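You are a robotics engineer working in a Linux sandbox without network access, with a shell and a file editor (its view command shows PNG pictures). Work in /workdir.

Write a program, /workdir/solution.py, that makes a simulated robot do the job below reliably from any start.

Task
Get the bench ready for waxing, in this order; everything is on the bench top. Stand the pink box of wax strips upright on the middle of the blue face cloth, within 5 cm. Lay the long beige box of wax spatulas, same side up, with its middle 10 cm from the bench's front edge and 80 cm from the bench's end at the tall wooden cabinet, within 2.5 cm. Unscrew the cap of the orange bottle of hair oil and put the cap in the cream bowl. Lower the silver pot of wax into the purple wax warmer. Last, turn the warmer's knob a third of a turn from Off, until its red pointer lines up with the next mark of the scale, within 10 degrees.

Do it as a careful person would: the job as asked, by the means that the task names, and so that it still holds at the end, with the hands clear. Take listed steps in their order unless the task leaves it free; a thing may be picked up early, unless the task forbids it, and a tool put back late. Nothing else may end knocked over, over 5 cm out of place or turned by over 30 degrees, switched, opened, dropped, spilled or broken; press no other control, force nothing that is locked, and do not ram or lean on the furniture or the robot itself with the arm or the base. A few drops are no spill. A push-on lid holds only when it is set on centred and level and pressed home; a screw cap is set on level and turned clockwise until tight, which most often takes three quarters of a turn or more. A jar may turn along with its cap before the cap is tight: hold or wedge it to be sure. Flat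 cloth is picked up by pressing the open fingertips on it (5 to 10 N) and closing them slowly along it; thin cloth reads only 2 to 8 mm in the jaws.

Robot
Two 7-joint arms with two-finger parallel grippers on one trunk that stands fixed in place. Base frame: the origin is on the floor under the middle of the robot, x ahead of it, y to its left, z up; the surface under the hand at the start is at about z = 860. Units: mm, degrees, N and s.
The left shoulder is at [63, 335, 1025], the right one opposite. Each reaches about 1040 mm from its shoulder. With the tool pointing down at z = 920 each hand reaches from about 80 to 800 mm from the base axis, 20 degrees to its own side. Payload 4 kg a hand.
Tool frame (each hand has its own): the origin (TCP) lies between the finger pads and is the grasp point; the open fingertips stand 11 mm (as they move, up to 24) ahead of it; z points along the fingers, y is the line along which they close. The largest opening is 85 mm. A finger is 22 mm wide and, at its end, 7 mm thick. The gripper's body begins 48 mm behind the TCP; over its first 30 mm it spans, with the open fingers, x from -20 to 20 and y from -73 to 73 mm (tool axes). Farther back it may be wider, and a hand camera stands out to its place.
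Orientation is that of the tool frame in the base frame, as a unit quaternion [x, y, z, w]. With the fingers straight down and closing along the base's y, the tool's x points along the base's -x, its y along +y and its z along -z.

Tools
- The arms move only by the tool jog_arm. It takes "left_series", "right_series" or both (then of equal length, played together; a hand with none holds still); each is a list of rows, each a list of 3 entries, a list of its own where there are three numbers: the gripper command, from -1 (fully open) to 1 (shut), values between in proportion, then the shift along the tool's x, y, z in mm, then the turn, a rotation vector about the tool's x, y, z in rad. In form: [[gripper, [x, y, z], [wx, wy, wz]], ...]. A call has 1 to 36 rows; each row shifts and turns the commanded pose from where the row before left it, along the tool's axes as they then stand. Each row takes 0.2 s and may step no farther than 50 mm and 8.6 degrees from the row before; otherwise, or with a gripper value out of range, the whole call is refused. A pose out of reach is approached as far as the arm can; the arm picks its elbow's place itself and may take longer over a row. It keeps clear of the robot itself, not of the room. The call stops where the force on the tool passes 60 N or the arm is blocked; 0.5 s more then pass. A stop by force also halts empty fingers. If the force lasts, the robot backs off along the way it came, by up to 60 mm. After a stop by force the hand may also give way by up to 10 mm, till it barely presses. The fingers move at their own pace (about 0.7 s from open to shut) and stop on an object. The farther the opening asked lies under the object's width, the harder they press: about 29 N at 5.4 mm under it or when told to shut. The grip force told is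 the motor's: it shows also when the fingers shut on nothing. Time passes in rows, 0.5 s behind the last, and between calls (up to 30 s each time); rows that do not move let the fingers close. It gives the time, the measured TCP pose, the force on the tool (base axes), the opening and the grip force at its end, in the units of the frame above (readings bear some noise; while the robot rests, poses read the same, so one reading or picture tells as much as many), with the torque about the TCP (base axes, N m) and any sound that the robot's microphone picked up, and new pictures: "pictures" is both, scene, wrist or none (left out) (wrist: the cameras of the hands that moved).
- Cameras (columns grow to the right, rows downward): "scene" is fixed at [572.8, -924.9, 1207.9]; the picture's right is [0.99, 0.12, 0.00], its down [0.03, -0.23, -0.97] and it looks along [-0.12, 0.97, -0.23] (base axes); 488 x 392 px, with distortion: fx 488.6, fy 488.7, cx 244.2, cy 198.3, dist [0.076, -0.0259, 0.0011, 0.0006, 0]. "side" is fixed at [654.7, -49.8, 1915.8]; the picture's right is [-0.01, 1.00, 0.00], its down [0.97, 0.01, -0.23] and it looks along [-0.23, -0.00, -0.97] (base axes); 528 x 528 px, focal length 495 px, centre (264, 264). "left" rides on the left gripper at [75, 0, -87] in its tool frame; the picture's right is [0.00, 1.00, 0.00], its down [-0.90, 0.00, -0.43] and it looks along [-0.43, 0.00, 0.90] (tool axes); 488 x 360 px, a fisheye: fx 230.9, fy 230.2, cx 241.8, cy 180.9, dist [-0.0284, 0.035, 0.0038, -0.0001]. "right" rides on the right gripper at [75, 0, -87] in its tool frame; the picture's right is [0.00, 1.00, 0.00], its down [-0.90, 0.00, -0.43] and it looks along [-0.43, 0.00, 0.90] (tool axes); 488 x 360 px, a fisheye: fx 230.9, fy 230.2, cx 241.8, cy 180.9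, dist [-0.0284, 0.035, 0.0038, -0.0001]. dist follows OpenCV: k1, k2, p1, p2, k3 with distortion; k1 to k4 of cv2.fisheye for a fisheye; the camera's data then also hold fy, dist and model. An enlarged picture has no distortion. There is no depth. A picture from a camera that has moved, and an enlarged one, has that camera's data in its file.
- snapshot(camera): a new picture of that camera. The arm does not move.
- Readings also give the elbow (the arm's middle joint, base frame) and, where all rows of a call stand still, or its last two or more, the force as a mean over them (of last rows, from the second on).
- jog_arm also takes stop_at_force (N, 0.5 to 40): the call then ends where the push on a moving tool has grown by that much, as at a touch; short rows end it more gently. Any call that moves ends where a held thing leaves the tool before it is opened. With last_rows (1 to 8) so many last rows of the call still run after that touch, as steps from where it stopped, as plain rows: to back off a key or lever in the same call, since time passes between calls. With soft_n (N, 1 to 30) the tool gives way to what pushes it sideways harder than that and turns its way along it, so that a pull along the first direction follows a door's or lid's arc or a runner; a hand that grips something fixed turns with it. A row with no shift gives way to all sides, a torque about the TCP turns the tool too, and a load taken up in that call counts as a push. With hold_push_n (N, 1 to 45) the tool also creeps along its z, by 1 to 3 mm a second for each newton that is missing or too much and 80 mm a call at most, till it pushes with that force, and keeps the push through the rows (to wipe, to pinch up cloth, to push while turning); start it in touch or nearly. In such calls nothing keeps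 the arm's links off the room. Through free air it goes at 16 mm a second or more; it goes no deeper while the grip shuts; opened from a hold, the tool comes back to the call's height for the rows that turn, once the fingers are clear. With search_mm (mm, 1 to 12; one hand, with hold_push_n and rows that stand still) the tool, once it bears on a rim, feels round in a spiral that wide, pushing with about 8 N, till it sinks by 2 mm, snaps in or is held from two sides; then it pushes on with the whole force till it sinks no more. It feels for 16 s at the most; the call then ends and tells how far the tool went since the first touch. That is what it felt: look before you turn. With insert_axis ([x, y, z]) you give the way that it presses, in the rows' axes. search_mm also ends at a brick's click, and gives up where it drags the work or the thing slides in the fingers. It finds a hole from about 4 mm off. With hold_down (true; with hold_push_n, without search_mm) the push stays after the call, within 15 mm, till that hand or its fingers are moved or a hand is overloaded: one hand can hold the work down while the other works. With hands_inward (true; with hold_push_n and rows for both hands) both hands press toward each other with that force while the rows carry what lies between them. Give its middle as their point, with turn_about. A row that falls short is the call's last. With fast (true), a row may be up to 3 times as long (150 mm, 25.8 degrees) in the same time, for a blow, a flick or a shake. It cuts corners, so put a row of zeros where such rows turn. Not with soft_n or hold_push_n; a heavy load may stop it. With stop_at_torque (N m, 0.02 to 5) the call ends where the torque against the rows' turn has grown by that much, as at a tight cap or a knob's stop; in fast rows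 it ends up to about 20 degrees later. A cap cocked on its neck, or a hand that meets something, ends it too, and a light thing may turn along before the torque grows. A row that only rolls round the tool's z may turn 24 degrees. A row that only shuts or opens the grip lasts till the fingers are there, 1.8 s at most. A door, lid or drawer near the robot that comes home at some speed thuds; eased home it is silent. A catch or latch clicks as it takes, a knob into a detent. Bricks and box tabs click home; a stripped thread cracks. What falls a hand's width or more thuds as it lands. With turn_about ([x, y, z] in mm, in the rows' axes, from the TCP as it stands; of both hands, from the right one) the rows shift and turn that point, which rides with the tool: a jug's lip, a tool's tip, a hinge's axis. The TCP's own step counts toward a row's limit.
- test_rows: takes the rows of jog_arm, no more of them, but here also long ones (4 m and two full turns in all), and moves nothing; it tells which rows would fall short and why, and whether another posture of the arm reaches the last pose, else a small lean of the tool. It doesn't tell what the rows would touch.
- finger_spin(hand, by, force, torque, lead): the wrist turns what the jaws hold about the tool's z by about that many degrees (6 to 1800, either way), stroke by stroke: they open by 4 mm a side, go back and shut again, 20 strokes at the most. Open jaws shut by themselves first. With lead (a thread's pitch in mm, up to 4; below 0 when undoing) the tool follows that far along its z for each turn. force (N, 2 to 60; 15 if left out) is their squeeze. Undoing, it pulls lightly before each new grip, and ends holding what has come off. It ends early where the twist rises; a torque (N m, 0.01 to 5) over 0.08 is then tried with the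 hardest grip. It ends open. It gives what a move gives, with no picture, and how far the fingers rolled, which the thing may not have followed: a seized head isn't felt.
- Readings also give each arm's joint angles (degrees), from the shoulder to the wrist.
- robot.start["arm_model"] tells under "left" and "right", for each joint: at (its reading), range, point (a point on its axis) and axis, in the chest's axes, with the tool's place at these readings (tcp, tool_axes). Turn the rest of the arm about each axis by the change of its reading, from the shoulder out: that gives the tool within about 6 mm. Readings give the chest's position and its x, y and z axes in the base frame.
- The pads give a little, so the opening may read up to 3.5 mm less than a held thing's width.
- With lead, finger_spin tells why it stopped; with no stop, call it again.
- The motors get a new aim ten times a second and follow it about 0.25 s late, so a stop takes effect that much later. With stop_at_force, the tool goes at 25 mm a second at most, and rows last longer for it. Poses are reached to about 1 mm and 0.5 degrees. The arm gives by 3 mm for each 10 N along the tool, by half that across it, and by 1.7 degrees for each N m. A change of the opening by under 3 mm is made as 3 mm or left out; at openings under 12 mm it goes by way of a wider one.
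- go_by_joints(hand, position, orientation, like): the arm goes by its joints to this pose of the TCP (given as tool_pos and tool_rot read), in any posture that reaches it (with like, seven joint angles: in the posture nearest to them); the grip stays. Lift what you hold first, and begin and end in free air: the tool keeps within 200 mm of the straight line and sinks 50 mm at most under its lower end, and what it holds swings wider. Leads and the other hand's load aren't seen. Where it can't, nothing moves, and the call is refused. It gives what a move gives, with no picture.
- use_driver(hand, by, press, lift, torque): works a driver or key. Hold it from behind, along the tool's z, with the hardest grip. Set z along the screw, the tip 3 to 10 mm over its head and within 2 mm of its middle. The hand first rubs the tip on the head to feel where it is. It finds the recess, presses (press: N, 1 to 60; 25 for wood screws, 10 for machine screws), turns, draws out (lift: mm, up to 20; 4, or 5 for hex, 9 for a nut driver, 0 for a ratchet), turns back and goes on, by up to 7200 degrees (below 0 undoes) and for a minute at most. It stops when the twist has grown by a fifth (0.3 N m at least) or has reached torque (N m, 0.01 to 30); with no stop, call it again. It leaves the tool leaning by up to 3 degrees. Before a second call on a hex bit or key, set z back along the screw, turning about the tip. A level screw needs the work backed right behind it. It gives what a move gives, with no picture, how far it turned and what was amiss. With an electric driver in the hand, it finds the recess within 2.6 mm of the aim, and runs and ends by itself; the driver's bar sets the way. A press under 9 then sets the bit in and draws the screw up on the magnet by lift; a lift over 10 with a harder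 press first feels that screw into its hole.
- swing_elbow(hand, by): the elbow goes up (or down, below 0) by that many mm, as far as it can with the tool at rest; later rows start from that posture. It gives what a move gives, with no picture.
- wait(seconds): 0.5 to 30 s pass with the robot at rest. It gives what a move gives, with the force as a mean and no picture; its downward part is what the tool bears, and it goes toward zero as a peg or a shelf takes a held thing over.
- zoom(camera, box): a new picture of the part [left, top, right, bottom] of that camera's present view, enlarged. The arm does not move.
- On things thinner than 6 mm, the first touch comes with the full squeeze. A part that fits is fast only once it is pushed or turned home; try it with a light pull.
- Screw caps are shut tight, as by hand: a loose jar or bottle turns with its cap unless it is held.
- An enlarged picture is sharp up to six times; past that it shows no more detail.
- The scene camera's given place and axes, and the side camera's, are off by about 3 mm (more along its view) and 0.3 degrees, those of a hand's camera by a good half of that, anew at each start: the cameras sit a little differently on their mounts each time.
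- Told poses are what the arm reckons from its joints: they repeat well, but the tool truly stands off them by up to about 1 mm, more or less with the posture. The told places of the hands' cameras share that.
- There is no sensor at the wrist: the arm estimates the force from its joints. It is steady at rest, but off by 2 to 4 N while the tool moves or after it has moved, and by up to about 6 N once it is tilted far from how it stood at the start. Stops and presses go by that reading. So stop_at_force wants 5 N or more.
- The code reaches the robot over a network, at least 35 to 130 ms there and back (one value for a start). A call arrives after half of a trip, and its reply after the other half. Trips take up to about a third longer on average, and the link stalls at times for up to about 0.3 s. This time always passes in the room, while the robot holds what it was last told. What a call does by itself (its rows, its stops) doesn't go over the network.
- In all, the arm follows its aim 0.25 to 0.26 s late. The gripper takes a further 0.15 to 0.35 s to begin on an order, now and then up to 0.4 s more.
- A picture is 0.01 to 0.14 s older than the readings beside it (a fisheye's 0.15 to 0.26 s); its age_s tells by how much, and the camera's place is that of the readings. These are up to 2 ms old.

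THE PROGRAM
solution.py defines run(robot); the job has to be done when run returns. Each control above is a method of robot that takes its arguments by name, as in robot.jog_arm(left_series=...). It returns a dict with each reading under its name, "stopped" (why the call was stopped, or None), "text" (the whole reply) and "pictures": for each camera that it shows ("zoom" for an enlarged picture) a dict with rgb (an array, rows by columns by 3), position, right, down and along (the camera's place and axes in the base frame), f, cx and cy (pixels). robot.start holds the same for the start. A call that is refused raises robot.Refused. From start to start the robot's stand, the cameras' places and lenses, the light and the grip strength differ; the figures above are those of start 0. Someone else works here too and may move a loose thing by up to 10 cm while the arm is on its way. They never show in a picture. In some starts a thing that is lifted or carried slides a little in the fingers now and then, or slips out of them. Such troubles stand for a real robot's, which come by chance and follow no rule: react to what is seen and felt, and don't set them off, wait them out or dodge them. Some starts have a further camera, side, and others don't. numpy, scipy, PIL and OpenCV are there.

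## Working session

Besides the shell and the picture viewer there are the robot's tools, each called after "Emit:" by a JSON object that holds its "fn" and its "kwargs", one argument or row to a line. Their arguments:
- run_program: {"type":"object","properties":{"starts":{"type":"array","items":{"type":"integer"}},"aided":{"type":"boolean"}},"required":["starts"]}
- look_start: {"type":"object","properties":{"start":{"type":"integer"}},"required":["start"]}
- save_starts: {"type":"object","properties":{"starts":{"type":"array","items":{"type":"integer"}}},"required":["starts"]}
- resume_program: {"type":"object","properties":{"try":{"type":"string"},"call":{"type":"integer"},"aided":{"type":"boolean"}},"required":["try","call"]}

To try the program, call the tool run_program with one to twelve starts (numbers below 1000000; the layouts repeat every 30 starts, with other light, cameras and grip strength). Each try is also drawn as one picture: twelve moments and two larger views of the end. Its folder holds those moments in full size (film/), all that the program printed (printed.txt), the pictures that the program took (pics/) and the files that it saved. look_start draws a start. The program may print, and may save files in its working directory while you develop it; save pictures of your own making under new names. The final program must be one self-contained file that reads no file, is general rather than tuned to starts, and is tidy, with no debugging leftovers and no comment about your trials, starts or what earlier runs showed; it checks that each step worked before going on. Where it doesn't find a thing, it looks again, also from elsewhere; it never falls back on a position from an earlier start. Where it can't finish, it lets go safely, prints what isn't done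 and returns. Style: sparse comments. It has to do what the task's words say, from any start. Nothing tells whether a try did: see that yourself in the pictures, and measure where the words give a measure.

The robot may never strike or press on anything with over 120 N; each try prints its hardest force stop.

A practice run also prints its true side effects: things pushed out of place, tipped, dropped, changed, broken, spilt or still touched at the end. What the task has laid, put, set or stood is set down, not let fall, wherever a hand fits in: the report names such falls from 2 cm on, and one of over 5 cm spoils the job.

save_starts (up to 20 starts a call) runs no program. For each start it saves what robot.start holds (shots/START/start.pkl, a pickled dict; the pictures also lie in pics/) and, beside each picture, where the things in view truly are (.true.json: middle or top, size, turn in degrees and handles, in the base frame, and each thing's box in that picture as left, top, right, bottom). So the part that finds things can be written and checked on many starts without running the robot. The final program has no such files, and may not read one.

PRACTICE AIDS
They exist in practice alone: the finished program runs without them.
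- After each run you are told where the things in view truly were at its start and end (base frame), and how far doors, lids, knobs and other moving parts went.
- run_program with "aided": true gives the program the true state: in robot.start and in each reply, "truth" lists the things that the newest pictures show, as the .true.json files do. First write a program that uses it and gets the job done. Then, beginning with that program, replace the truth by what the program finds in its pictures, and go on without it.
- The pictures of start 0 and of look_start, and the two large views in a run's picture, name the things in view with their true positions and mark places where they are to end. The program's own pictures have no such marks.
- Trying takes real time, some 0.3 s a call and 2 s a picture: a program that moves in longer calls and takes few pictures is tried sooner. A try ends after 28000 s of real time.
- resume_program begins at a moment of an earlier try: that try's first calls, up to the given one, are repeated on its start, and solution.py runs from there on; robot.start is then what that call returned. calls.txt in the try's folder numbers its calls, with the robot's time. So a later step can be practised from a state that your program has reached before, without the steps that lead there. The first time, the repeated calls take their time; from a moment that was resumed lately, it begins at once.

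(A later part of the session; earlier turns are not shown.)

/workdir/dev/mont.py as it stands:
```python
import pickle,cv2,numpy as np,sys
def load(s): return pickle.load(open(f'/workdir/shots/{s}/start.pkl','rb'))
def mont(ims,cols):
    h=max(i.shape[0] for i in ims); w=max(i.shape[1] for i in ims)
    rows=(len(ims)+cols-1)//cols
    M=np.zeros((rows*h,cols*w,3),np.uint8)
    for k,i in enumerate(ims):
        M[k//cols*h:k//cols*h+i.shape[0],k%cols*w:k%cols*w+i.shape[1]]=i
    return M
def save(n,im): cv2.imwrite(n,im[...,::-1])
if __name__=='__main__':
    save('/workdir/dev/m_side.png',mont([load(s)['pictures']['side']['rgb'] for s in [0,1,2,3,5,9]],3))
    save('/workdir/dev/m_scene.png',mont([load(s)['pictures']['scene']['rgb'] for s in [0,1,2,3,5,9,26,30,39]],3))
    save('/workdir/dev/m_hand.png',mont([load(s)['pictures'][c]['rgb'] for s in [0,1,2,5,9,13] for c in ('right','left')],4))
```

```bash
cd /workdir && ls runs; for d in runs/008_*; do echo == $d; ls $d | head -8; done; cat dev/vt.py; cat dev/kin.py
```

```text
003_start0
004_start0
005_start1
006_start1
007_start2
007_start3
007_start4
007_start5
007_start6
007_start7
008_start5
008_start8
008_start9
== runs/008_start5
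calls.txt
film
film.png
log.txt
pics
printed.txt
solution.py
v001.pkl
== runs/008_start8
calls.txt
film
film.png
log.txt
pics
printed.txt
solution.py
v001.pkl
== runs/008_start9
calls.txt
film
film.png
log.txt
pics
printed.txt
solution.py
v001.pkl
import sys,glob,pickle,os,time
sys.path.insert(0,'/workdir/dev')
for f in sorted(glob.glob('/workdir/src/[a-d]_*.py')): exec(compile(open(f).read(),f,'exec'))
from mont import mont
np.set_printoptions(suppress=True,precision=2,linewidth=200)
_t={}; _s={}; CAL=True
def load(d,n):
    D=pickle.load(open(f'{d}/{n}.pkl','rb')); S=D['state']; p=D['pic']
    h=min((LEFT,RIGHT),key=lambda h:abs(np.linalg.norm(np.subtract(S[h+'_tool_pos'],p['position']))-115))
    tool=(np.array(S[h+'_tool_pos']),Rotation.from_quat(S[h+'_tool_rot']).as_matrix())
    key=(d,h); sv='survey'+h[0].upper()
    if key not in _t and n!=sv and os.path.exists(f'{d}/{sv}.pkl'): load(d,sv)
    if key not in _s: _s[key]=camera_shift(p,tool) if CAL else np.zeros(3)
    v=View(p,tool,S[h+'_grip_width'],_s[key],_t.get(key)); _t.setdefault(key,v.bench_tint)
    v.rgb=p['rgb']; v.T=D.get('T'); v.tool=tool; v.S=S; v.name=os.path.basename(d)+' '+n; v.hand=h
    if v.T and 'grooming bench front' in v.T: v.off=np.array(v.T['grooming bench front']['top'])-[345,-470,860]
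    return v
def bgr(v,k=1):
    im=v.rgb[...,::-1].copy()
    if k!=1: im=cv2.resize(im,None,fx=k,fy=k,interpolation=cv2.INTER_CUBIC)
    cv2.putText(im,v.name,(3,12),0,0.45,(0,255,0),1); return im
def dots(im,v,P,col=(0,255,0),k=1):
    for u in v.project(np.reshape(P,(-1,3))):
        u=(u+.5)*k-.5
        if 0<=u[0]<im.shape[1]-1 and 0<=u[1]<im.shape[0]-1: im[int(round(u[1])),int(round(u[0]))]=col
def show(ims,cols,n='m'): cv2.imwrite(f'/workdir/dev/{n}.png',mont(ims,cols))
RUNS=sorted(glob.glob('/workdir/runs/007*'))
def draw(v,outline,pose,k=2,im=None,col=(0,255,0)):
    im=bgr(v,k) if im is None else im
    for p,t in outline((v.eye-pose[:3])@turn_of(pose)): dots(im,v,placed(p,pose),col,k)
    return im
def crop(im,v,P,k,half=200):
    u=(v.project(P[:3])*k).astype(int); im=cv2.copyMakeBorder(im,half,half,half,half,0); u=np.clip(u,0,[im.shape[1]-2*half,im.shape[0]-2*half])
    im=im[u[1]:u[1]+2*half,u[0]:u[0]+2*half].copy(); cv2.putText(im,v.name[4:],(3,12),0,0.45,(0,255,0),1); return im
import sys; sys.path.insert(0,'/workdir/dev')
from lib0 import *
from scipy.optimize import least_squares
np.set_printoptions(precision=0,suppress=True,linewidth=200)
class Kin:
    def __init__(s,start,h):
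        m=start['arm_model'][h]; s.at=np.array(m['at']); s.rng=np.array(m['range']); s.pt=np.array(m['point']); s.ax=np.array(m['axis']); s.tcp=np.array(m['tcp']); s.R=np.array(m['tool_axes']).T
        s.o=np.array(start['chest position'])
    def fk(s,q):
        R=np.eye(3); t=np.zeros(3); pts=[]
        for i in range(7):
            pts.append(R@s.pt[i]+t+s.o)
            Q=rotv(s.ax[i],q[i]-s.at[i]); t=t+R@(s.pt[i]-Q@s.pt[i]); R=R@Q
        return R@s.tcp+t+s.o,R@s.R,pts
    def ik(s,p,R,q0):
        mid=s.rng.mean(1); half=(s.rng[:,1]-s.rng[:,0])/2
        def f(q):
            a,A,pts=s.fk(q)
            return np.r_[a-p,Rot.from_matrix(A.T@R).as_rotvec()*300,0.5*((q-mid)/half)**3,(pts[3][2]-1450)*0.001]
        r=least_squares(f,np.clip(q0,s.rng[:,0]+1,s.rng[:,1]-1),bounds=(s.rng[:,0],s.rng[:,1]))
        return r.x,np.linalg.norm(r.fun[:6]),s.fk(r.x)[2][3]
if __name__=='__main__':
    st=pickle.load(open('/workdir/shots/0/start.pkl','rb'))
    K={h:Kin(st,h) for h in('left','right')}
    print(K['right'].fk([17.5,34.0,-33.4,108.5,109.1,52.0,54.0])[:2])
    def t(n,h,p,R,q0):
        for o in ([0,0,0],[100,0,0],[50,100,0]):
            q,e,el=K[h].ik(np.array(p,float)+o,R,np.array(q0,float)); print(n,h,o,q,round(e,1),el)
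    t('strips','left',[340,70,995],tool(0,0,-90),[30,10,0,90,0,80,50])
    t('cloth','left',[361,349,1000],tool(0,0,-90),[30,10,0,90,0,80,50])
    t('spat','right',[380,-120,895],tool(0,0,-90),[30,10,0,90,0,80,50])
    t('spatg','right',[320,-300,895],tool(0,0,-90),[30,10,0,90,0,80,50])
    for hd in (-60,-75,-90):
        t(f'hold{hd}','left',[480,-320,920],tool(hd,55,0),[50,40,0,100,90,40,50])
        t(f'hold{hd}b','left',[480,-320,920],tool(hd,55,0),[50,40,0,100,-90,40,-50])
    for h in('left','right'):
        t('pot',h,[485,0,920],tool(0,50,180),[30,10,0,120,0,40,0])
        t('potin',h,[735,-40,1040],tool(0,50,180),[30,10,0,90,0,40,0])
    for a in(-30,0,30):
        t(f'knob{a}','right',[695,-40,905],rotv([1,0,0],a)@tool(0,42,0),[17,34,-33,108,109,52,54])
```

```bash
cd /workdir && cut -c1-190 runs/008_*8/log.txt | head -230
```

```text
6 lookout<look_around r [ 299.7 -229.5 1199.9] F [-0.2 -0.9 -0.5] w 85.3 0.0 J [ 29 -26 -10 105  16  76 -39]
12 lookout<look_around l [ 300.   229.9 1200.2] F [ 0.5 -1.8 -2.1] w 85.3 0.0 J [ 13 -28 -15 104   8  74 -29]
12   look v001 l look_around
12   look v002 r look_around
12     find box of wax strips [ 339.9   68.6 1010.    90.1    0.     0. ] score 0.74 ERR [-0.1 -1.4] z 935.0 yaw -90.0 tilt 0
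12     find face cloth [358.4 350.  864.   -1.6   0.    0. ] score 0.80 ERR [-2.6  1. ] z 863.0 yaw None tilt None
12     find box of wax spatulas [ 379.4 -120.1  910.    90.7    0.     0. ] score 0.65 ERR [-0.6 -0.1] z 885.0 yaw -90.0 tilt 0
12     find bottle [ 481.6 -322.4 1025.     0.     0.     0. ] score 0.68 ERR [ 1.6 -2.4] z 940.0 yaw -90.0 tilt 0
12     find bowl [ 451.6 -449.3  906.     0.     0.     0. ] score 0.70 ERR [1.6 0.7] z 883.0 yaw -90.0 tilt 0
12     find wax pot [548.9  -0.3 918.    0.    0.    0. ] score 0.80 ERR [-0.1 -0.3] z 889.0 yaw -90.0 tilt 0
12     find wax warmer [802.1 -39.6 962.    1.    0.    0. ] score 0.73 ERR [2.1 0.4] z 920.0 yaw -90.0 tilt None
22 lookout<look_around r [ 299.6 -299.9 1199. ] F [-0.3  0.  -0.2] w 85.3 0.0 J [ 32 -32   3 108  17  76 -29]
26 see_from<attempt<stand_strips l [ 358.2  360.7 1194.6] F [ 0.8 -0.3  1. ] w 85.3 0.1 J [ 31  -2  35  81   1 101  95]
26   look v003 l see_from<attempt<stand_strips
26     find face cloth [359.  350.4 864.   -1.6   0.    0. ] score 0.76 ERR [-2.   1.4] z 863.0 yaw None tilt None
28 see_from<see_carton<attempt l [ 340.3   67.8 1121.2] F [-0.6 -0.7  0.7] w 85.3 0.0 J [55  9 14 83 -2 88 49]
28   look v004 l see_from<see_carton<attempt
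28     find box of wax strips [ 339.9   70.  1010.    89.6    0.     0. ] score 0.73 ERR [-0.1 -0. ] z 935.0 yaw -90.0 tilt 0
30 move_carton<attempt<stand_strips l [ 339.7   71.1 1037.4] F [-0.2 -1.3  0.2] w 85.3 0.0 J [53 11 13 96 -2 73 50]
30   look v005 l move_carton<attempt<stand_strips
30     judge box of wax strips [ 339.4   70.2 1010.    89.8    0.     0. ] score 0.72 ERR [-0.6  0.2] z 935.0 yaw -90.0 tilt 0
33 move_carton<attempt<stand_strips l [339.8  69.9 986.3] F [ 0.8 -0.9  0.8] w 85.3 0.1 J [ 53  14  12 103  -3  64  51]
33   look v006 l move_carton<attempt<stand_strips
33     judge box of wax strips [ 340.1   70.3 1010.    89.6    0.     0. ] score 0.71 ERR [0.1 0.3] z 935.0 yaw -90.0 tilt 0
36 grip<move_carton<attempt l [339.8  69.9 986.4] F [ 0.8 -1.   0.8] w 29.5 9.7 J [ 53  14  12 103  -3  64  51]
37    TRUTH wax strips box [340.0, 70.0, 935.0] -> [340.0, 70.0, 960.0] -90.0 0
37 move_carton<attempt<stand_strips l [ 340.2   69.7 1010.7] F [ 0.6 -0.3 -1.6] w 29.5 10.8 J [ 52  12  12 100  -3  68  50]
41    TRUTH wax strips box [340.0, 70.0, 960.0] -> [359.0, 350.0, 958.0] -90.0 0
41 move_carton<attempt<stand_strips l [ 358.8  349.9 1009.2] F [-1.  -0.1 -1.4] w 29.5 10.3 J [ 24   1  29 113   0  66  95]
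43    TRUTH wax strips box [359.0, 350.0, 958.0] -> [360.0, 350.0, 939.0] -90.0 0
43 move_carton<attempt<stand_strips l [360.  349.6 990.5] F [ 0.3 -2.2  0.7] w 29.5 10.0 J [ 24   2  29 115  -1  62  96] stopped in row 7 (left hand): the force on the tool changed by as muc
44 grip<move_carton<attempt l [359.3 349.5 989.6] F [ 0.1 -0.9 -0.6] w 85.3 0.0 J [ 24   2  29 116  -1  62  96]
46 move_carton<attempt<stand_strips l [ 359.2  349.2 1059.8] F [ 0.8 -0.6 -1.4] w 85.3 0.1 J [ 24  -2  28 106   1  76  94]
47 see_from<attempt<stand_strips l [ 359.9  360.7 1195.1] F [ 0.8  0.2 -1.8] w 85.3 0.1 J [ 23  -2  28  81   1 101  95]
47   look v007 l see_from<attempt<stand_strips
47     find face cloth [357.7 350.9 864.   -1.6   0.    0. ] score 0.72 ERR [-3.3  1.9] z 863.0 yaw None tilt None
49 see_from<see_carton<attempt l [ 360.1  348.6 1120.4] F [ 0.2 -1.   0.4] w 85.3 0.1 J [23 -3 26 95  1 87 92]
49   look v008 l see_from<see_carton<attempt
49     find box of wax strips [ 358.3  349.3 1010.   -90.2    0.     0. ] score 0.84 ERR [0.3 0.3] z 940.0 yaw -90.0 tilt 0
53 lookout<stand_strips l [ 299.8  300.8 1200.9] F [-0.1 -0.8 -1. ] w 85.3 0.1 J [  3 -32  -4 107   2  73  -8]
53     bench_edge (np.float64(179.75), np.float64(-220.79202804838542)) 
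53     bench_edge (np.float64(89.75), np.float64(500.0)) 
57 see_from<see_carton<attempt r [ 380.5 -120.3 1129.8] F [ 1.  -2.1 -1.5] w 85.3 0.0 J [45  9 15 81 -2 90 60]
58 see_from<see_carton<attempt r [ 378.6 -120.3 1030.1] F [ 0.1 -1.3 -0.6] w 85.3 0.1 J [47 11 17 97 -4 72 62]
58   look v009 r see_from<see_carton<attempt
58     find box of wax spatulas [ 380.4 -118.8  910.    90.3    0.     0. ] score 0.72 ERR [0.4 1.2] z 885.0 yaw -90.0 tilt 0
60    TRUTH wax spatulas box [380.0, -120.0, 885.0] -> [455.0, -98.0, 885.0] -92.0 0
60 move_carton<attempt<lay_spatulas r [ 381.3 -119.3  937.9] F [ 1.8 -0.1  1.6] w 85.3 0.0 J [ 46  18  16 108  -5  56  63]
60   look v010 r move_carton<attempt<lay_spatulas
60     judge box of wax spatulas [ 390.  -117.9  910.    87.5    0.     0. ] score 0.02 ERR [-65.  -19.9] z 885.0 yaw -92.0 tilt 0
60 PRINT Trying again: the box of wax spatulas has moved
61 grip<let_go<lay_spatulas r [ 381.5 -119.1  938.3] F [1.9 0.  1.4] w 85.3 0.0 J [ 46  17  16 108  -5  56  63]
63 let_go<lay_spatulas r [ 380.4 -118.5  999.1] F [ 0.1 -0.2 -1. ] w 85.3 0.0 J [ 46  13  15 101  -3  66  61]
64 let_go<lay_spatulas r [ 380.5 -118.7 1129.7] F [-0.4 -1.  -1.9] w 85.3 0.0 J [45  9 14 81 -2 90 59]
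66 see_from<see_carton<attempt r [ 380.5 -119.  1029.7] F [ 0.2  0.1 -0.2] w 85.3 0.1 J [46 12 17 97 -4 72 61]
66   look v011 r see_from<see_carton<attempt
66     find box of wax spatulas [456.  -97.5 910.   87.6   0.    0. ] score 0.69 ERR [1.  0.5] z 885.0 yaw -92.0 tilt 0
67 see_from<see_carton<attempt r [ 380.7 -119.3 1130.1] F [ 0.6 -0.7 -0.2] w 85.3 0.1 J [46  9 16 81 -3 90 60]
68 see_from<see_carton<attempt r [ 456.2  -96.8 1129.9] F [ 0.2 -1.1 -0.3] w 85.3 0.2 J [42 21 20 66 -7 94 63]
70 see_from<see_carton<attempt r [ 455.8  -97.1 1029.4] F [-1.  -0.7  0. ] w 85.3 0.1 J [42 22 18 83 -7 76 64]
70   look v012 r see_from<see_carton<attempt
70     find box of wax spatulas [455.5 -96.8 910.   87.5   0.    0. ] score 0.73 ERR [0.5 1.2] z 885.0 yaw -92.0 tilt 0
72 move_carton<attempt<lay_spatulas r [455.4 -97.2 938.6] F [ 0.   0.4 -0.5] w 85.3 0.0 J [43 26 18 94 -9 61 65]
72   look v013 r move_carton<attempt<lay_spatulas
72     judge box of wax spatulas [454.8 -97.5 910.   87.7   0.    0. ] score 0.72 ERR [-0.2  0.5] z 885.0 yaw -92.0 tilt 0
74 move_carton<attempt<lay_spatulas r [454.3 -97.  895.2] F [ 2.5  0.  -0.3] w 85.3 0.1 J [ 42  30  17  98 -10  54  66]
74   look v014 r move_carton<attempt<lay_spatulas
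74     judge box of wax spatulas [455.2 -97.9 910.   87.6   0.    0. ] score 0.71 ERR [0.2 0.1] z 885.0 yaw -92.0 tilt 0
76 grip<move_carton<attempt r [454.3 -97.  895.6] F [ 1.3 -0.2  0.5] w 44.0 11.5 J [ 42  30  17  98 -10  54  66]
77    TRUTH wax spatulas box [454.0, -98.0, 885.0] -> [455.0, -98.0, 909.0] -92.0 0
77 move_carton<attempt<lay_spatulas r [454.2 -96.6 918.9] F [ 1.6 -0.5 -3.7] w 44.0 12.1 J [42 28 17 96 -9 58 66]
81    TRUTH wax spatulas box [455.0, -98.0, 909.0] -> [318.0, -302.0, 909.0] -90.0 0
81 move_carton<attempt<lay_spatulas r [ 317.9 -300.7  919.6] F [ 0.8  0.4 -1.4] w 44.0 13.0 J [ 28   4  23 130  -2  47  86]
83    TRUTH wax spatulas box [318.0, -302.0, 909.0] -> [319.0, -302.0, 885.0] -90.0 0
83 move_carton<attempt<lay_spatulas r [ 318.9 -300.8  895.5] F [ 0.9 -0.9  0.6] w 44.0 12.7 J [ 27   7  23 132  -4  41  89] stopped in row 7 (right hand): the force on the tool changed by as
85 grip<move_carton<attempt r [ 318.8 -300.8  895.5] F [ 1.4 -0.9  1. ] w 84.8 0.1 J [ 27   7  23 132  -4  41  89]
86 move_carton<attempt<lay_spatulas r [ 318.6 -300.6  965.4] F [-0.3  0.1 -1.3] w 84.8 0.0 J [ 28  -1  22 124   1  57  83]
87 see_from<see_carton<attempt r [ 319.4 -300.8 1030.4] F [ 0.8 -0.4 -0.8] w 84.8 0.1 J [ 28  -6  20 115   2  71  81]
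87   look v015 r see_from<see_carton<attempt
87     find box of wax spatulas [ 319.4 -300.7  910.    90.3    0.     0. ] score 0.68 ERR [0.4 1.3] z 885.0 yaw -90.0 tilt 0
89 see_from<hold_bottle<unscrew r [ 320.4 -300.3 1129.7] F [ 0.2 -0.7 -1.7] w 84.8 0.1 J [28 -8 19 98  2 90 80]
94 see_from<hold_bottle<unscrew r [ 481.  -393.5 1170.2] F [ 1.2 -0.1 -1.5] w 84.8 0.1 J [ 17  18  39  66 -11 100 -71]
94   look v016 r see_from<hold_bottle<unscrew
94     find bottle [ 479.1 -318.3 1025.     0.     0.     0. ] score 0.59 ERR [-0.9  1.7] z 940.0 yaw -90.0 tilt 0
100 hold_bottle<unscrew<attempt l [ 478.7 -228.7 1130. ] F [-0.2 -1.4 -2.3] w 85.3 0.1 J [  18   35  -33   73  -33   43 -112]
101 hold_bottle<unscrew<attempt l [ 480.9 -228.1  984.6] F [-0.3 -1.1 -1.2] w 85.3 0.0 J [ 12  47 -42  87 -37  23 -94]
101   look v017 l hold_bottle<unscrew<attempt
101   look v018 r hold_bottle<unscrew<attempt
101     find bottle [ 479.6 -318.6 1025.     0.     0.     0. ] score 0.67 ERR [-0.4  1.4] z 940.0 yaw -90.0 tilt 0
105 hold_bottle<unscrew<attempt l [ 479.7 -276.7  950.6] F [-1.9 -0.9 -1.5] w 85.3 0.1 J [ 20  52 -39  81 -37  21 -95]
105   look v019 l hold_bottle<unscrew<attempt
105   look v020 r hold_bottle<unscrew<attempt
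105     find bottle [ 480.6 -316.2 1025.     0.     0.     0. ] score 0.64 ERR [0.6 3.8] z 940.0 yaw -90.0 tilt 0
108 hold_bottle<unscrew<attempt l [ 480.6 -316.6  921.6] F [0.  0.2 0.3] w 85.3 0.0 J [ 24  57 -37  76 -35  19 -97]
108   look v021 l hold_bottle<unscrew<attempt
108   look v022 r hold_bottle<unscrew<attempt
108     judge bottle [ 480.8 -316.7 1025.     0.     0.     0. ] score 0.51 ERR [0.8 3.3] z 940.0 yaw -90.0 tilt 0
110 hold_bottle<unscrew<attempt l [ 480.1 -316.7  922.2] F [-1.6 -0.4 -0.7] w 85.3 0.0 J [ 24  57 -38  76 -35  19 -96]
111 grip<hold_bottle<unscrew l [ 480.1 -316.5  922.6] F [-1.7  0.1 -0.6] w 34.9 38.9 J [ 24  57 -38  76 -35  19 -96]
113 unscrew<attempt<open_bottle r [ 481.1 -316.4 1082. ] F [-0.5 -0.2 -0.6] w 50.8 0.0 J [ 28  16  36  83 -10  84 -82]
113   look v023 r unscrew<attempt<open_bottle
113     judge bottle [ 480.4 -320.  1025.     0.     0.     0. ] score 0.45 ERR [0.4 0. ] z 940.0 yaw -90.0 tilt 0
116 unscrew<attempt<open_bottle r [ 479.8 -320.6 1033.2] F [0.7 0.  0.3] w 50.8 0.0 J [ 27  18  35  91 -10  75 -80]
143    TRUTH hair oil bottle cap [480.0, -320.0, 1015.0] -> [479.0, -321.0, 1024.0] -20.0 0
143 unscrew<attempt<open_bottle r [ 480.  -320.6 1042.8] F [-0.4  0.2 -1.7] w 28.8 38.9 J [-10  17 -15  88   4  76 155] fingers rolled: -430.0 strokes: 3 stopped: it has come off its thread 
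145    TRUTH hair oil bottle cap [479.0, -321.0, 1024.0] -> [479.0, -320.0, 1036.0] -20.0 0
145 unscrew<attempt<open_bottle r [ 479.9 -320.3 1054.3] F [ 2.   0.6 -2.9] w 28.8 38.2 J [-10  16 -15  86   4  78 155]
146    TRUTH hair oil bottle cap [479.0, -320.0, 1036.0] -> [479.0, -320.0, 1056.0] -20.0 0
146 unscrew<attempt<open_bottle r [ 479.8 -320.4 1075.3] F [ 0.9  0.4 -1.8] w 28.8 38.8 J [-10  16 -16  83   4  81 155]
153    TRUTH hair oil bottle cap [479.0, -320.0, 1056.0] -> [452.0, -450.0, 1046.0] 78.0 0
153 see_bowl<cap_into_bowl<attempt r [ 452.2 -449.1 1064.7] F [-0.7 -1.6 -2. ] w 28.8 39.1 J [  4  15  28  87  -7  80 -78]
153   look v024 r see_bowl<cap_into_bowl<attempt
153     find bowl [ 451.7 -450.3  906.     0.     0.     0. ] score 0.72 ERR [ 1.7 -0.3] z 883.0 yaw -90.0 tilt 0
156    TRUTH hair oil bottle cap [452.0, -450.0, 1046.0] -> [452.0, -452.0, 941.0] 77.0 0
156 cap_into_bowl<attempt<open_bottle r [ 451.6 -450.8  959.9] F [-0.3  0.1  0.3] w 28.8 39.2 J [  3  20  27 101 -10  61 -75]
156   look v025 r cap_into_bowl<attempt<open_bottle
156     find bowl [ 452.1 -450.5  906.     0.     0.     0. ] score 0.49 ERR [ 2.1 -0.5] z 883.0 yaw -90.0 tilt 0
157    TRUTH hair oil bottle cap [452.0, -452.0, 941.0] -> [452.0, -451.0, 921.0] 77.0 0
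157 cap_into_bowl<attempt<open_bottle r [ 451.9 -450.3  939.4] F [ 0.2 -0.3  0.3] w 28.8 38.8 J [  2  21  26 103 -11  58 -74]
160    TRUTH hair oil bottle cap [452.0, -451.0, 921.0] -> [452.0, -451.0, 874.0] 77.0 0
160 cap_into_bowl<attempt<open_bottle r [ 452.1 -450.5  893.1] F [0.1 0.2 0.2] w 28.8 38.5 J [  2  25  27 108 -14  50 -71]
161 grip<cap_into_bowl<attempt r [ 452.2 -450.5  894.2] F [0.3 0.9 0.1] w 35.6 0.1 J [  2  25  27 107 -14  51 -71]
163 cap_into_bowl<attempt<open_bottle r [ 452.2 -450.8  954.2] F [ 0.5  0.6 -1.8] w 35.6 0.0 J [  4  20  28 102 -11  60 -74]
165 see_bowl<attempt<open_bottle r [ 452.  -450.2 1064.7] F [ 0.2 -0.7 -2.9] w 85.3 0.1 J [  5  14  30  88  -7  79 -78]
165   look v026 r see_bowl<attempt<open_bottle
165     find bowl [ 451.6 -449.7  906.     0.     0.     0. ] score 0.68 ERR [1.6 0.3] z 883.0 yaw -90.0 tilt 0
167 grip<attempt<open_bottle l [ 480.1 -316.6  922.5] F [-2.8 -2.6 -0.9] w 85.3 0.1 J [ 24  57 -38  76 -35  19 -96]
169 attempt<open_bottle l [ 480.2 -226.2  985.5] F [-0.2 -1.5 -1.3] w 85.3 0.1 J [ 12  47 -42  86 -37  24 -94]
171 lookout<attempt<open_bottle l [ 480.1 -226.9 1130.2] F [ 0.3 -2.6 -2.2] w 85.3 0.1 J [  17   35  -34   73  -32   43 -112]
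175 lookout<attempt<open_bottle l [ 299.   299.8 1198.9] F [ 0.5 -1.1 -0.2] w 85.3 0.1 J [  3 -32  -5 107   1  73  -7]
177 see_from<attempt<lower_pot r [ 451.5 -450.5 1130.3] F [-1.3  0.2 -1.7] w 85.3 0.0 J [  5  13  30  77  -6  91 -79]
182 see_from<attempt<lower_pot r [ 767.3  -46.6 1130.4] F [-1.7  1.6 -0.9] w 85.3 0.0 J [ 27  31   5  69   8  31 -14]
183 see_from<attempt<lower_pot r [ 768.7  -49.1 1065.9] F [-2.7  0.7 -0.5] w 85.3 0.0 J [ 29  34   7  77   9  21 -17]
183   look v027 r see_from<attempt<lower_pot
183     find wax warmer [800.  -39.5 962.    1.    0.    0. ] score 0.82 ERR [-0.   0.5] z 911.0 yaw -90.0 tilt 0
183   look v028 r attempt<lower_pot
183     judge wax pot [793.5 -40.9 987.    0.    7.6  -2.4] score 0.00 ERR [244.5 -40.9] z 889.0 yaw -90.0 tilt 0
185 see_from<take_pot<attempt r [ 768.8  -49.1 1131.3] F [-1.1 -1.2 -2.8] w 85.3 0.1 J [ 28  31   5  69   8  31 -15]
187 see_from<take_pot<attempt r [ 518.1   -1.1 1129.4] F [ 0.7 -0.4  0. ] w 85.3 0.2 J [ 60  12  15  92  27  46 -50]
188 see_from<take_pot<attempt r [ 520.    -0.6 1047.5] F [-1.3 -0.2  0.9] w 85.3 0.1 J [ 62  16  18 102  34  34 -60]
188   look v029 r see_from<take_pot<attempt
188     find wax pot [550.1   0.4 918.    0.    0.    0. ] score 0.83 ERR [1.1 0.4] z 889.0 yaw -90.0 tilt 0
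188   look v030 r take_pot<attempt<lower_pot
188     handle 180.0 
190 take_pot<attempt<lower_pot r [548.2 -45.7 965.2] F [-0.8 -0.6  1.1] w 26.0 0.1 J [ 88  34  64 121  58  -9 -92]
190   look v031 r take_pot<attempt<lower_pot
190     judge wax pot [549.6   1.2 918.    0.    0.    0. ] score 0.86 ERR [0.6 1.2] z 889.0 yaw -90.0 tilt 0
192 take_pot<attempt<lower_pot r [546.8 -45.6 952.2] F [-2.1 -1.6  0.6] w 26.0 0.2 J [ 90  39  68 123  54 -13 -91]
194 take_pot<attempt<lower_pot r [547.3 -47.  926. ] F [-1.1  0.6  0.3] w 26.0 0.1 J [ 89  45  69 124  49 -19 -89]
194   look v032 r take_pot<attempt<lower_pot
194     judge wax pot [549.   -0.9 918.    0.    0.    0. ] score 0.84 ERR [-0.  -0.9] z 889.0 yaw -90.0 tilt 0
195 grip<take_pot<attempt r [548.1 -45.9 926.2] F [-0.7  0.5  0.8] w 6.4 38.8 J [ 89  44  68 124  49 -18 -90]
196    TRUTH wax pot [530.0, 0.0, 889.0] -> [531.0, 0.0, 904.0] -88.0 0
196 attempt<lower_pot r [548.4 -46.1 941.1] F [-2.4 -0.7 -4.9] w 6.4 38.8 J [ 89  40  67 123  52 -15 -90]
196   look v033 r pot_in_hand<attempt<lower_pot
196     judge wax pot [549.1   1.  931.    0.    0.2   0.1] score 0.83 ERR [1.1 1.4] z 904.0 yaw -88.0 tilt 0
198    TRUTH wax pot [531.0, -1.0, 904.0] -> [530.0, -2.0, 1014.0] -88.0 1
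198 attempt<lower_pot r [ 547.6  -47.3 1051.6] F [-0.6  0.  -5.7] w 6.4 38.8 J [ 77  15  41 114  52  17 -76]
202    TRUTH wax pot [530.0, -2.0, 1014.0] -> [782.0, -43.0, 1016.0] -83.0 1
202 carry<attempt<lower_pot r [ 803.8  -86.6 1053.7] F [-2.1 -0.9 -4.3] w 6.4 38.8 J [ 14  37  -9  74  25  21 -24]
202   look v034 r pot_in_hand<attempt<lower_pot
202     judge wax pot [ 799.   -39.3 1044.7    0.    -1.1   -1.4] score 0.83 ERR [0.1 1.6] z 1015.0 yaw -83.0 tilt 1
203    TRUTH wax pot [782.0, -43.0, 1015.0] -> [782.0, -42.0, 999.0] -83.0 1
203 carry<attempt<lower_pot r [ 804.4  -86.3 1034.9] F [ 0.2 -0.9 -4.2] w 6.4 38.6 J [ 13  38 -10  74  24  19 -24]
206    TRUTH wax pot [782.0, -42.0, 999.0] -> [782.0, -42.0, 950.0] -83.0 1
206 carry<attempt<lower_pot r [804.4 -86.5 986.4] F [-0.7  0.3 -2.4] w 6.4 39.1 J [ 16  41  -6  79  25  12 -26] stopped in row 13 (right hand): the force on the tool changed by as much as wa
208 grip<attempt<lower_pot r [804.4 -86.6 986.7] F [-0.2 -0.1 -1.8] w 20.0 0.0 J [ 16  41  -6  79  25  12 -26]
209 attempt<lower_pot r [ 804.8  -87.  1021.8] F [-0.7  1.3 -1. ] w 20.0 0.0 J [ 14  39  -9  76  24  17 -24]
210 see_from<attempt<lower_pot r [ 804.1  -87.3 1129.9] F [-0.7  1.1 -1.2] w 85.3 0.0 J [ 11  35 -15  63  20  34 -17]
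212 see_from<attempt<lower_pot r [ 766.6  -48.3 1130.5] F [-0.2 -0.2  0.1] w 85.3 0.1 J [ 19  32 -10  69  24  32 -25]
213 see_from<attempt<lower_pot r [ 765.5  -48.6 1065.6] F [-0.1  0.4 -1.4] w 85.3 0.1 J [ 22  34  -4  77  27  22 -31]
213   look v035 r see_from<attempt<lower_pot
213     find wax warmer [799.9 -39.6 962.    1.    0.    0. ] score 0.75 ERR [-0.1  0.4] z 911.0 yaw -90.0 tilt 0
213   look v036 r attempt<lower_pot
213     judge wax pot [800.7 -39.1 978.4   0.    1.8   0.4] score 0.87 ERR [0.9 0.8] z 949.0 yaw -83.0 tilt 0
214 see_from<attempt<turn_knob r [ 766.4  -48.1 1067.6] F [ 0.2  1.2 -1.1] w 85.3 0.1 J [ 22  33  -4  77  28  21 -31]
214   look v037 r see_from<attempt<turn_knob
214     find wax warmer [799.2 -38.7 962.    1.    0.    0. ] score 0.76 ERR [-0.8  1.3] z 911.0 yaw -90.0 tilt 0
216 attempt<turn_knob r [ 766.9  -48.7 1130. ] F [-2.6 -0.6  0.2] w 85.3 0.1 J [ 20  31  -9  70  24  32 -25]
221 attempt<turn_knob r [ 611.2  -40.8 1130.8] F [-0.8 -1.3  0.3] w 85.3 0.0 J [ 14  24 -39  81  53  58 114]
223 attempt<turn_knob r [611.2 -42.  963.6] F [-0.3  1.3 -0.3] w 85.3 0.0 J [ 20  32 -29 100  76  42  83]
223   look v038 r attempt<turn_knob
223     find wax warmer [805.1 -39.8 962.    0.3   0.    0. ] score 0.40 ERR [5.1 0.2] z 911.0 yaw -90.0 tilt 0
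225 attempt<turn_knob r [659.2 -40.4 903.2] F [-2.8  0.1 -0.2] w 41.6 0.0 J [ 21  41 -24  95  83  38  79]
225   look v039 r read<attempt<turn_knob
225     read_knob (array([705.2, -39. , 895.2]), np.float64(-0.16248821219467402)) 0.0
227 attempt<turn_knob r [686.4 -39.2 905.4] F [-3.3 -0.8  0.3] w 41.6 0.0 J [ 20  44 -25  90  80  38  84]
229 roll_to<attempt<turn_knob r [686.5 -34.9 903.3] F [-1.8 -0.4  0.1] w 41.6 0.1 J [ 32  52 -21  76  76  62 102]
230 grip<attempt<turn_knob r [686.4 -35.9 903.8] F [-2.7 -1.8  0.9] w 23.7 30.7 J [ 32  52 -21  76  76  62 102]
233 roll_to<attempt<turn_knob r [686.7 -40.3 904.3] F [-0.4 -0.3  1.4] w 23.7 30.2 J [ 14  41 -24  97  95  22  63]
234 grip<attempt<turn_knob r [686.4 -40.3 903.1] F [-1.1  1.1 -0.3] w 38.4 0.0 J [ 14  41 -24  97  95  22  63]
234   look v040 r read<attempt<turn_knob
234     read_knob (array([705.2, -37.5, 895. ]), np.float64(40.30233732213634)) 40.2
237 roll_to<attempt<turn_knob r [687.3 -33.6 903.9] F [-1.   0.4 -0.2] w 38.4 0.0 J [ 32  52 -20  76  75  62 103]
238 grip<attempt<turn_knob r [687.1 -33.7 903.9] F [-1.2  0.4 -0.4] w 23.7 30.5 J [ 32  52 -20  76  75  62 103]
240 roll_to<attempt<turn_knob r [686.7 -39.9 904.4] F [-1.1  0.2  2.3] w 23.7 30.5 J [ 14  41 -23  97  95  21  62]
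242 grip<attempt<turn_knob r [686.6 -39.7 903.5] F [-0.9 -0.1 -0.2] w 38.4 0.1 J [ 14  41 -23  97  95  21  62]
242   look v041 r read<attempt<turn_knob
242     read_knob (array([705.2, -37.1, 894.7]), np.float64(80.46563144507937)) 80.1
244 roll_to<attempt<turn_knob r [686.8 -33.4 903.5] F [-1.6  0.   0.5] w 38.4 0.1 J [ 33  52 -20  76  75  62 103]
246 grip<attempt<turn_knob r [686.7 -33.6 903.1] F [-2.3  0.3  0.8] w 23.9 30.2 J [ 33  52 -20  76  75  62 102]
248 roll_to<attempt<turn_knob r [686.6 -39.1 903.8] F [-0.5 -0.2 -1. ] w 23.9 30.6 J [ 15  41 -22  97  93  20  64] heard: click
249 grip<attempt<turn_knob r [686.6 -39.1 903.8] F [ 1.   0.  -0.5] w 38.4 0.0 J [ 15  41 -22  97  93  20  64]
249   look v042 r read<attempt<turn_knob
249     read_knob (array([705.2, -36.6, 894.6]), np.float64(120.05784348810218)) 119.8
250 roll_to<attempt<turn_knob r [687.  -36.7 903.5] F [-1.3 -0.1 -1. ] w 38.4 0.0 J [ 22  44 -22  90  80  37  83]
252 attempt<turn_knob r [651.6 -37.1 903.9] F [-0.5 -0.2 -1.8] w 38.4 0.1 J [ 23  40 -22  96  82  37  78]
252   look v043 r read<attempt<turn_knob
252     read_knob (array([705.2, -36.9, 894.6]), np.float64(120.04499918044797)) 119.8
254 lookout<turn_knob r [ 651.6  -37.4 1129.7] F [ 0.1 -0.2 -3.1] w 84.8 0.0 J [ 16  28 -35  73  52  59 117]
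259 lookout<turn_knob r [ 299.3 -300.1 1200. ] F [-0.7  0.8 -0.4] w 84.8 0.0 J [-14 -33  -8 107  -8  74   5]
259 PRINT The bench is ready.
```

```bash
cd /workdir && cut -c1-175 runs/008_start9/log.txt | grep -v TRUTH | awk 'NR<=16 || /lower_pot|search|turn_knob|PRINT/' | head -70; echo; cut -c1-175 runs/008_start5/log.txt | grep -n -A22 "carry<" | sed -n 1,50p
```

```text
6 lookout<look_around r [ 299.7 -229.7 1200.6] F [-1.3  2.1  0.6] w 85.1 0.0 J [-116   26 -171  105   30   82  -55]
12 lookout<look_around l [ 300.1  230.2 1200.2] F [ 0.1 -1.2  0.4] w 85.1 0.1 J [ 25 -27 -11 105  14  75 -36]
12   look v001 l look_around
12   look v002 r look_around
12     find box of wax strips [ 440.5   68.4 1010.    90.3    0.     0. ] score 0.71 ERR [ 0.5 -1.6] z 935.0 yaw -90.0 tilt 0
12     find face cloth [461.3 349.7 864.   -1.3   0.    0. ] score 0.76 ERR [0.3 0.7] z 863.0 yaw None tilt None
12     find box of wax spatulas [ 480.9 -121.6  910.    90.5    0.     0. ] score 0.64 ERR [ 0.9 -1.6] z 885.0 yaw -90.0 tilt 0
12     find bottle [ 582.1 -322.  1025.     0.     0.     0. ] score 0.71 ERR [ 2.1 -2. ] z 940.0 yaw -90.0 tilt 0
12     find bowl [ 552.8 -450.5  906.     0.     0.     0. ] score 0.62 ERR [ 2.8 -0.5] z 883.0 yaw -90.0 tilt 0
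12     find wax pot [650.3  -0.8 918.    0.    0.    0. ] score 0.84 ERR [ 1.3 -0.8] z 889.0 yaw -90.0 tilt 0
12     find wax warmer [ 850.9 -288.5  962.    67.4    0.     0. ] score 0.39 ERR [ -49.1 -248.5] z 920.0 yaw -90.0 tilt None
21 lookout<look_around r [ 299.9 -300.4 1199.1] F [-2.6  1.8  1.2] w 85.1 0.0 J [-115   34 -164  107   33   84  -47]
25 see_from<attempt<stand_strips l [ 460.8  360.7 1193.7] F [-1.  -0.3 -0.4] w 85.1 0.1 J [ 24  15  41  65 -10 104 104]
25   look v003 l see_from<attempt<stand_strips
25     find face cloth [462.9 350.1 864.   -1.5   0.    0. ] score 0.78 ERR [1.9 1.1] z 863.0 yaw None tilt None
28 see_from<see_carton<attempt l [ 440.4   67.7 1120.7] F [-0.6  0.4 -0.7] w 85.1 0.0 J [ 54  22  32  68 -11  93  65]
60 PRINT Trying again: the box of wax spatulas has moved
174 see_from<attempt<lower_pot r [ 551.7 -452.1 1130.7] F [ 0.  -0.1  0.8] w 84.8 0.1 J [-166  -44  -93   53  -49  113  -56]
180 see_from<attempt<lower_pot r [ 816.8 -297.8 1128.4] F [-1.3  0.9  0.6] w 84.8 0.1 J [-156  -43 -116   68  -78   59   59]
181 see_from<attempt<lower_pot r [ 816.8 -297.  1067.3] F [-0.8  2.5  2.3] w 84.8 0.0 J [-155  -45 -120   75  -84   53   68]
181   look v027 r see_from<attempt<lower_pot
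181 PRINT Trying again: the wax warmer is not where it was
182 grip<let_go<lower_pot r [ 816.9 -297.3 1067.8] F [-1.   2.4  2.2] w 84.8 0.0 J [-155  -45 -120   75  -84   53   68]
184 let_go<lower_pot r [ 773.  -309.2 1105.6] F [-0.1  2.1 -0.9] w 84.8 0.0 J [-152  -38 -116   80  -80   55   68]
184 let_go<lower_pot r [ 772.6 -309.6 1130.5] F [-0.3  3.7 -0.6] w 84.8 0.1 J [-152  -38 -114   77  -78   58   65]
185 lookout<search<place_of l [ 300.2  299.8 1199.7] F [-0.2  0.1 -0.8] w 85.1 0.0 J [ 18 -32   0 107  10  74 -19]
189 lookout<search<place_of r [ 300.  -301.1 1199. ] F [ 0.5  0.7 -0.1] w 84.8 0.1 J [-81 -43 -15 107 -41  99  57]
190 lookout<search<place_of r [ 299.7 -299.9 1200.1] F [0.2 0.9 1.1] w 84.8 0.0 J [-81 -43 -15 106 -40  99  56]
190   look v028 r search<place_of<see_from
192 lookout<search<place_of r [ 300.  -300.  1200.2] F [-0.3  1.2  1.7] w 84.8 0.1 J [-82 -43 -15 106 -40  99  56]
192 lookout<search<place_of l [ 299.7  299.5 1200.1] F [ 0.6 -1.2  0. ] w 85.1 0.0 J [ 18 -32  -1 107  10  74 -19]
192   look v029 l search<place_of<see_from
194 lookout<search<place_of l [ 300.3  300.2 1200. ] F [-0.6 -1.2  0.1] w 85.1 0.1 J [ 18 -32   0 107  10  74 -19]
196 lookout<search<place_of r [ 300.3 -145.1 1199.1] F [-2.7 -0.4  0. ] w 84.8 0.1 J [-86 -61 -16  99 -53 118  41]
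196 PRINT Trying again: the right arm fell short
196 grip<let_go<lower_pot r [ 300.3 -145.5 1199.2] F [-2.6 -0.3 -0.1] w 84.8 0.0 J [-86 -61 -16  99 -53 118  41]
197 let_go<lower_pot r [ 300.4 -145.5 1199.3] F [-2.7 -0.2  0. ] w 84.8 0.0 J [-86 -61 -16  99 -53 118  41]
198 lookout<search<place_of l [ 300.2  300.  1200.4] F [-1.1 -0.5  0.6] w 85.1 0.1 J [ 18 -32  -1 107  10  75 -19]
200 lookout<search<place_of r [ 300.2 -300.7 1200.1] F [-1.5  1.6  1.9] w 84.8 0.1 J [-84 -44 -15 107 -42 101  59]
201 lookout<search<place_of r [ 300.3 -299.6 1200.2] F [-1.7  1.3  2. ] w 84.8 0.1 J [-84 -44 -15 107 -42 101  58]
201   look v030 r search<place_of<see_from
202 lookout<search<place_of r [ 300.4 -300.  1200.3] F [-2.1  2.   1.8] w 84.8 0.0 J [-84 -44 -15 107 -42 101  58]
203 lookout<search<place_of l [ 299.5  299.5 1199.9] F [ 0.5 -0.4 -0.7] w 85.1 0.1 J [ 18 -32  -1 107  10  74 -19]
203   look v031 l search<place_of<see_from
205 lookout<search<place_of l [ 300.5  300.5 1200.2] F [ 0.2 -0.8 -0.4] w 85.1 0.0 J [ 18 -32   0 107  10  74 -19]
206 lookout<search<place_of r [ 300.3 -146.3 1199.4] F [-0.5 -1.5  0.8] w 84.8 0.0 J [-86 -61 -17  99 -53 117  41]
206 PRINT Trying again: the right arm fell short
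207 grip<let_go<lower_pot r [ 300.2 -146.3 1199.4] F [-0.4 -1.6  0.6] w 84.8 0.1 J [-86 -60 -17 100 -53 117  41]
208 let_go<lower_pot r [ 300.3 -146.4 1199.5] F [-0.4 -1.5  0.6] w 84.8 0.0 J [-86 -60 -17 100 -53 117  41]
209 lookout<search<place_of l [ 299.7  299.6 1199.2] F [ 0.6 -1.4 -0.1] w 85.1 0.1 J [ 18 -32  -1 107  10  74 -19]
210 lookout<search<place_of r [ 299.3 -299.9 1199.6] F [-1.2  2.7  0.6] w 84.8 0.0 J [-84 -44 -15 106 -41 101  58]
211 lookout<search<place_of r [ 299.6 -300.4 1200.8] F [-1.6  1.3 -0.3] w 84.8 0.1 J [-84 -44 -15 106 -41 101  58]
211   look v032 r search<place_of<see_from
213 lookout<search<place_of r [ 300.5 -299.6 1200.2] F [-1.1  1.3  0.3] w 84.8 0.1 J [-84 -44 -15 107 -42 101  58]
214 lookout<search<place_of l [ 299.9  299.4 1199.7] F [-0.7 -0.4 -0.9] w 85.1 0.0 J [ 18 -32  -1 107  10  75 -20]
214   look v033 l search<place_of<see_from
215 lookout<search<place_of l [ 300.7  300.4 1199.9] F [-1.5 -1.9 -0.2] w 85.1 0.1 J [ 18 -32   0 107  10  75 -19]
216 lookout<search<place_of r [ 300.4 -145.7 1199.4] F [-1.3 -0.3  0.9] w 84.8 0.0 J [-86 -61 -16  99 -53 117  41]
216 PRINT Trying again: the right arm fell short
217 grip<let_go<lower_pot r [ 300.4 -146.  1199.5] F [-1.3  0.   0.9] w 84.8 0.0 J [-86 -61 -16 100 -53 117  41]
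218 let_go<lower_pot r [ 300.4 -146.  1199.6] F [-1.4  0.   1. ] w 84.8 0.1 J [-86 -61 -16 100 -53 117  41]
219 lookout<search<place_of l [ 299.6  299.8 1201. ] F [ 0.  -0.2 -0.8] w 85.1 0.0 J [ 18 -32  -1 107  10  75 -19]
221 lookout<search<place_of r [ 299.2 -300.4 1199.6] F [-1.9  2.5  1.9] w 84.8 0.0 J [-84 -44 -15 107 -41 101  58]
222 lookout<search<place_of r [ 300.  -299.5 1200.8] F [-1.2  1.1  1.1] w 84.8 0.0 J [-84 -44 -15 106 -41 101  58]
222   look v034 r search<place_of<see_from
223 lookout<search<place_of r [ 299.9 -299.8 1200. ] F [-0.8  1.4  0.7] w 84.8 0.1 J [-84 -44 -15 107 -41 101  58]
224 lookout<search<place_of l [ 299.6  299.9 1200.1] F [-0.3 -1.  -0.5] w 85.1 0.0 J [ 18 -32  -1 107  10  74 -19]
224   look v035 l search<place_of<see_from
225 lookout<search<place_of l [ 300.1  300.2 1199.8] F [ 0.8 -1.2 -0.2] w 85.1 0.1 J [ 18 -32   0 107  10  74 -19]
227 lookout<search<place_of r [ 300.3 -147.5 1199.6] F [-1.5 -0.3  1.5] w 84.8 0.1 J [-86 -61 -16  99 -53 117  41]

175:223 carry<attempt<lower_pot r [ 903.2  -85.  1055.4] F [-0.3 -1.1 -2.1] w 6.4 33.8 J [  9  54 -24  44  31  37 -16]
176-223   look v037 r pot_in_hand<attempt<lower_pot
177-223     judge wax pot [ 898.3  -37.8 1042.6    0.     0.8   -1.5] score 0.84 ERR [0.5 0.6] z 1015.0 yaw -81.0 tilt 1
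178-224    TRUTH wax pot [881.0, -41.0, 1015.0] -> [882.0, -44.0, 1000.0] -82.0 1
179:224 carry<attempt<lower_pot r [ 902.6  -89.4 1038.6] F [ 0.2  0.6 -1.7] w 6.4 33.2 J [  8  53 -23  48  32  32 -18]
180-227    TRUTH wax pot [882.0, -44.0, 1000.0] -> [882.0, -44.0, 950.0] -82.0 1
181:227 carry<attempt<lower_pot r [902.6 -89.3 988.1] F [-0.3  0.2  2.9] w 6.4 33.5 J [  8  55 -21  54  35  24 -23]
182-227 PRINT Trying again: the pot did not seat
183-229 let_go<lower_pot r [902.4 -89.1 987.8] F [0.2 2.4 1.7] w 6.4 33.6 J [  8  55 -20  55  34  23 -24] stopped in row 4 (right hand): the force on the tool changed by as much a
184-230 grip<let_go<lower_pot r [902.4 -89.2 987.7] F [-1.2  1.3  0.8] w 20.0 0.1 J [  8  55 -20  55  34  23 -24]
185-232 let_go<lower_pot r [ 857.4 -102.2 1024.5] F [ 0.7 -0.3  1.1] w 20.0 0.1 J [  7  46 -19  65  34  22 -26]
186-234 let_go<lower_pot r [ 857.9 -101.6 1129.5] F [-0.1  0.4  0.8] w 84.7 0.0 J [  5  43 -26  52  29  38 -17]
187-235 see_from<attempt<lower_pot r [ 864.2  -50.3 1130.7] F [ 1.2 -1.1  1.3] w 84.7 0.0 J [ 13  48 -23  42  31  45 -19]
188-237 see_from<attempt<lower_pot r [ 864.3  -50.2 1067. ] F [1.1 0.8 4.3] w 84.7 0.1 J [ 13  48 -20  52  35  35 -26]
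189-237   look v038 r see_from<attempt<lower_pot
190-237     find wax warmer [898.8 -40.8 962.    0.    0.    0. ] score 0.77 ERR [-1.2 -0.8] z 911.0 yaw -90.0 tilt 0
191-237   look v039 r attempt<lower_pot
192-237     judge wax pot [898.8 -41.9 977.8   0.    2.3   1.7] score 0.86 ERR [-0.  -0.3] z 949.0 yaw -82.0 tilt 0
193-238 see_from<attempt<turn_knob r [ 865.4  -50.3 1066.8] F [1.5 1.4 1.2] w 84.7 0.1 J [ 12  48 -21  52  34  34 -24]
194-238   look v040 r see_from<attempt<turn_knob
195-238     find wax warmer [899.7 -40.7 962.    0.    0.    0. ] score 0.76 ERR [-0.3 -0.7] z 911.0 yaw -90.0 tilt 0
196-240 attempt<turn_knob r [ 864.7  -49.4 1129.9] F [ 1.2 -2.3 -0.2] w 84.7 0.1 J [ 13  48 -24  41  32  45 -19]
197-245 attempt<turn_knob r [ 712.5  -41.6 1129.8] F [-1.3  0.3  2.4] w 84.7 0.0 J [ 12  37 -43  63  59  62 122]
198-247 attempt<turn_knob r [711.5 -41.  963.8] F [-0.1 -0.4  0.4] w 84.7 0.1 J [ 14  43 -34  81  73  46  99]
199-247   look v041 r attempt<turn_knob
200-247     find wax warmer [905.8 -41.3 962.   -0.1   0.    0. ] score 0.40 ERR [ 5.8 -1.3] z 911.0 yaw -90.0 tilt 0
201-249 attempt<turn_knob r [759.5 -40.2 903.7] F [-1.2 -0.2  0.8] w 42.0 0.0 J [ 14  52 -32  75  78  42  97]
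202-249   look v042 r read<attempt<turn_knob
203-249     read_knob (array([805.7, -40.5, 895.2]), np.float64(0.08339859520216919)) 0.0
```

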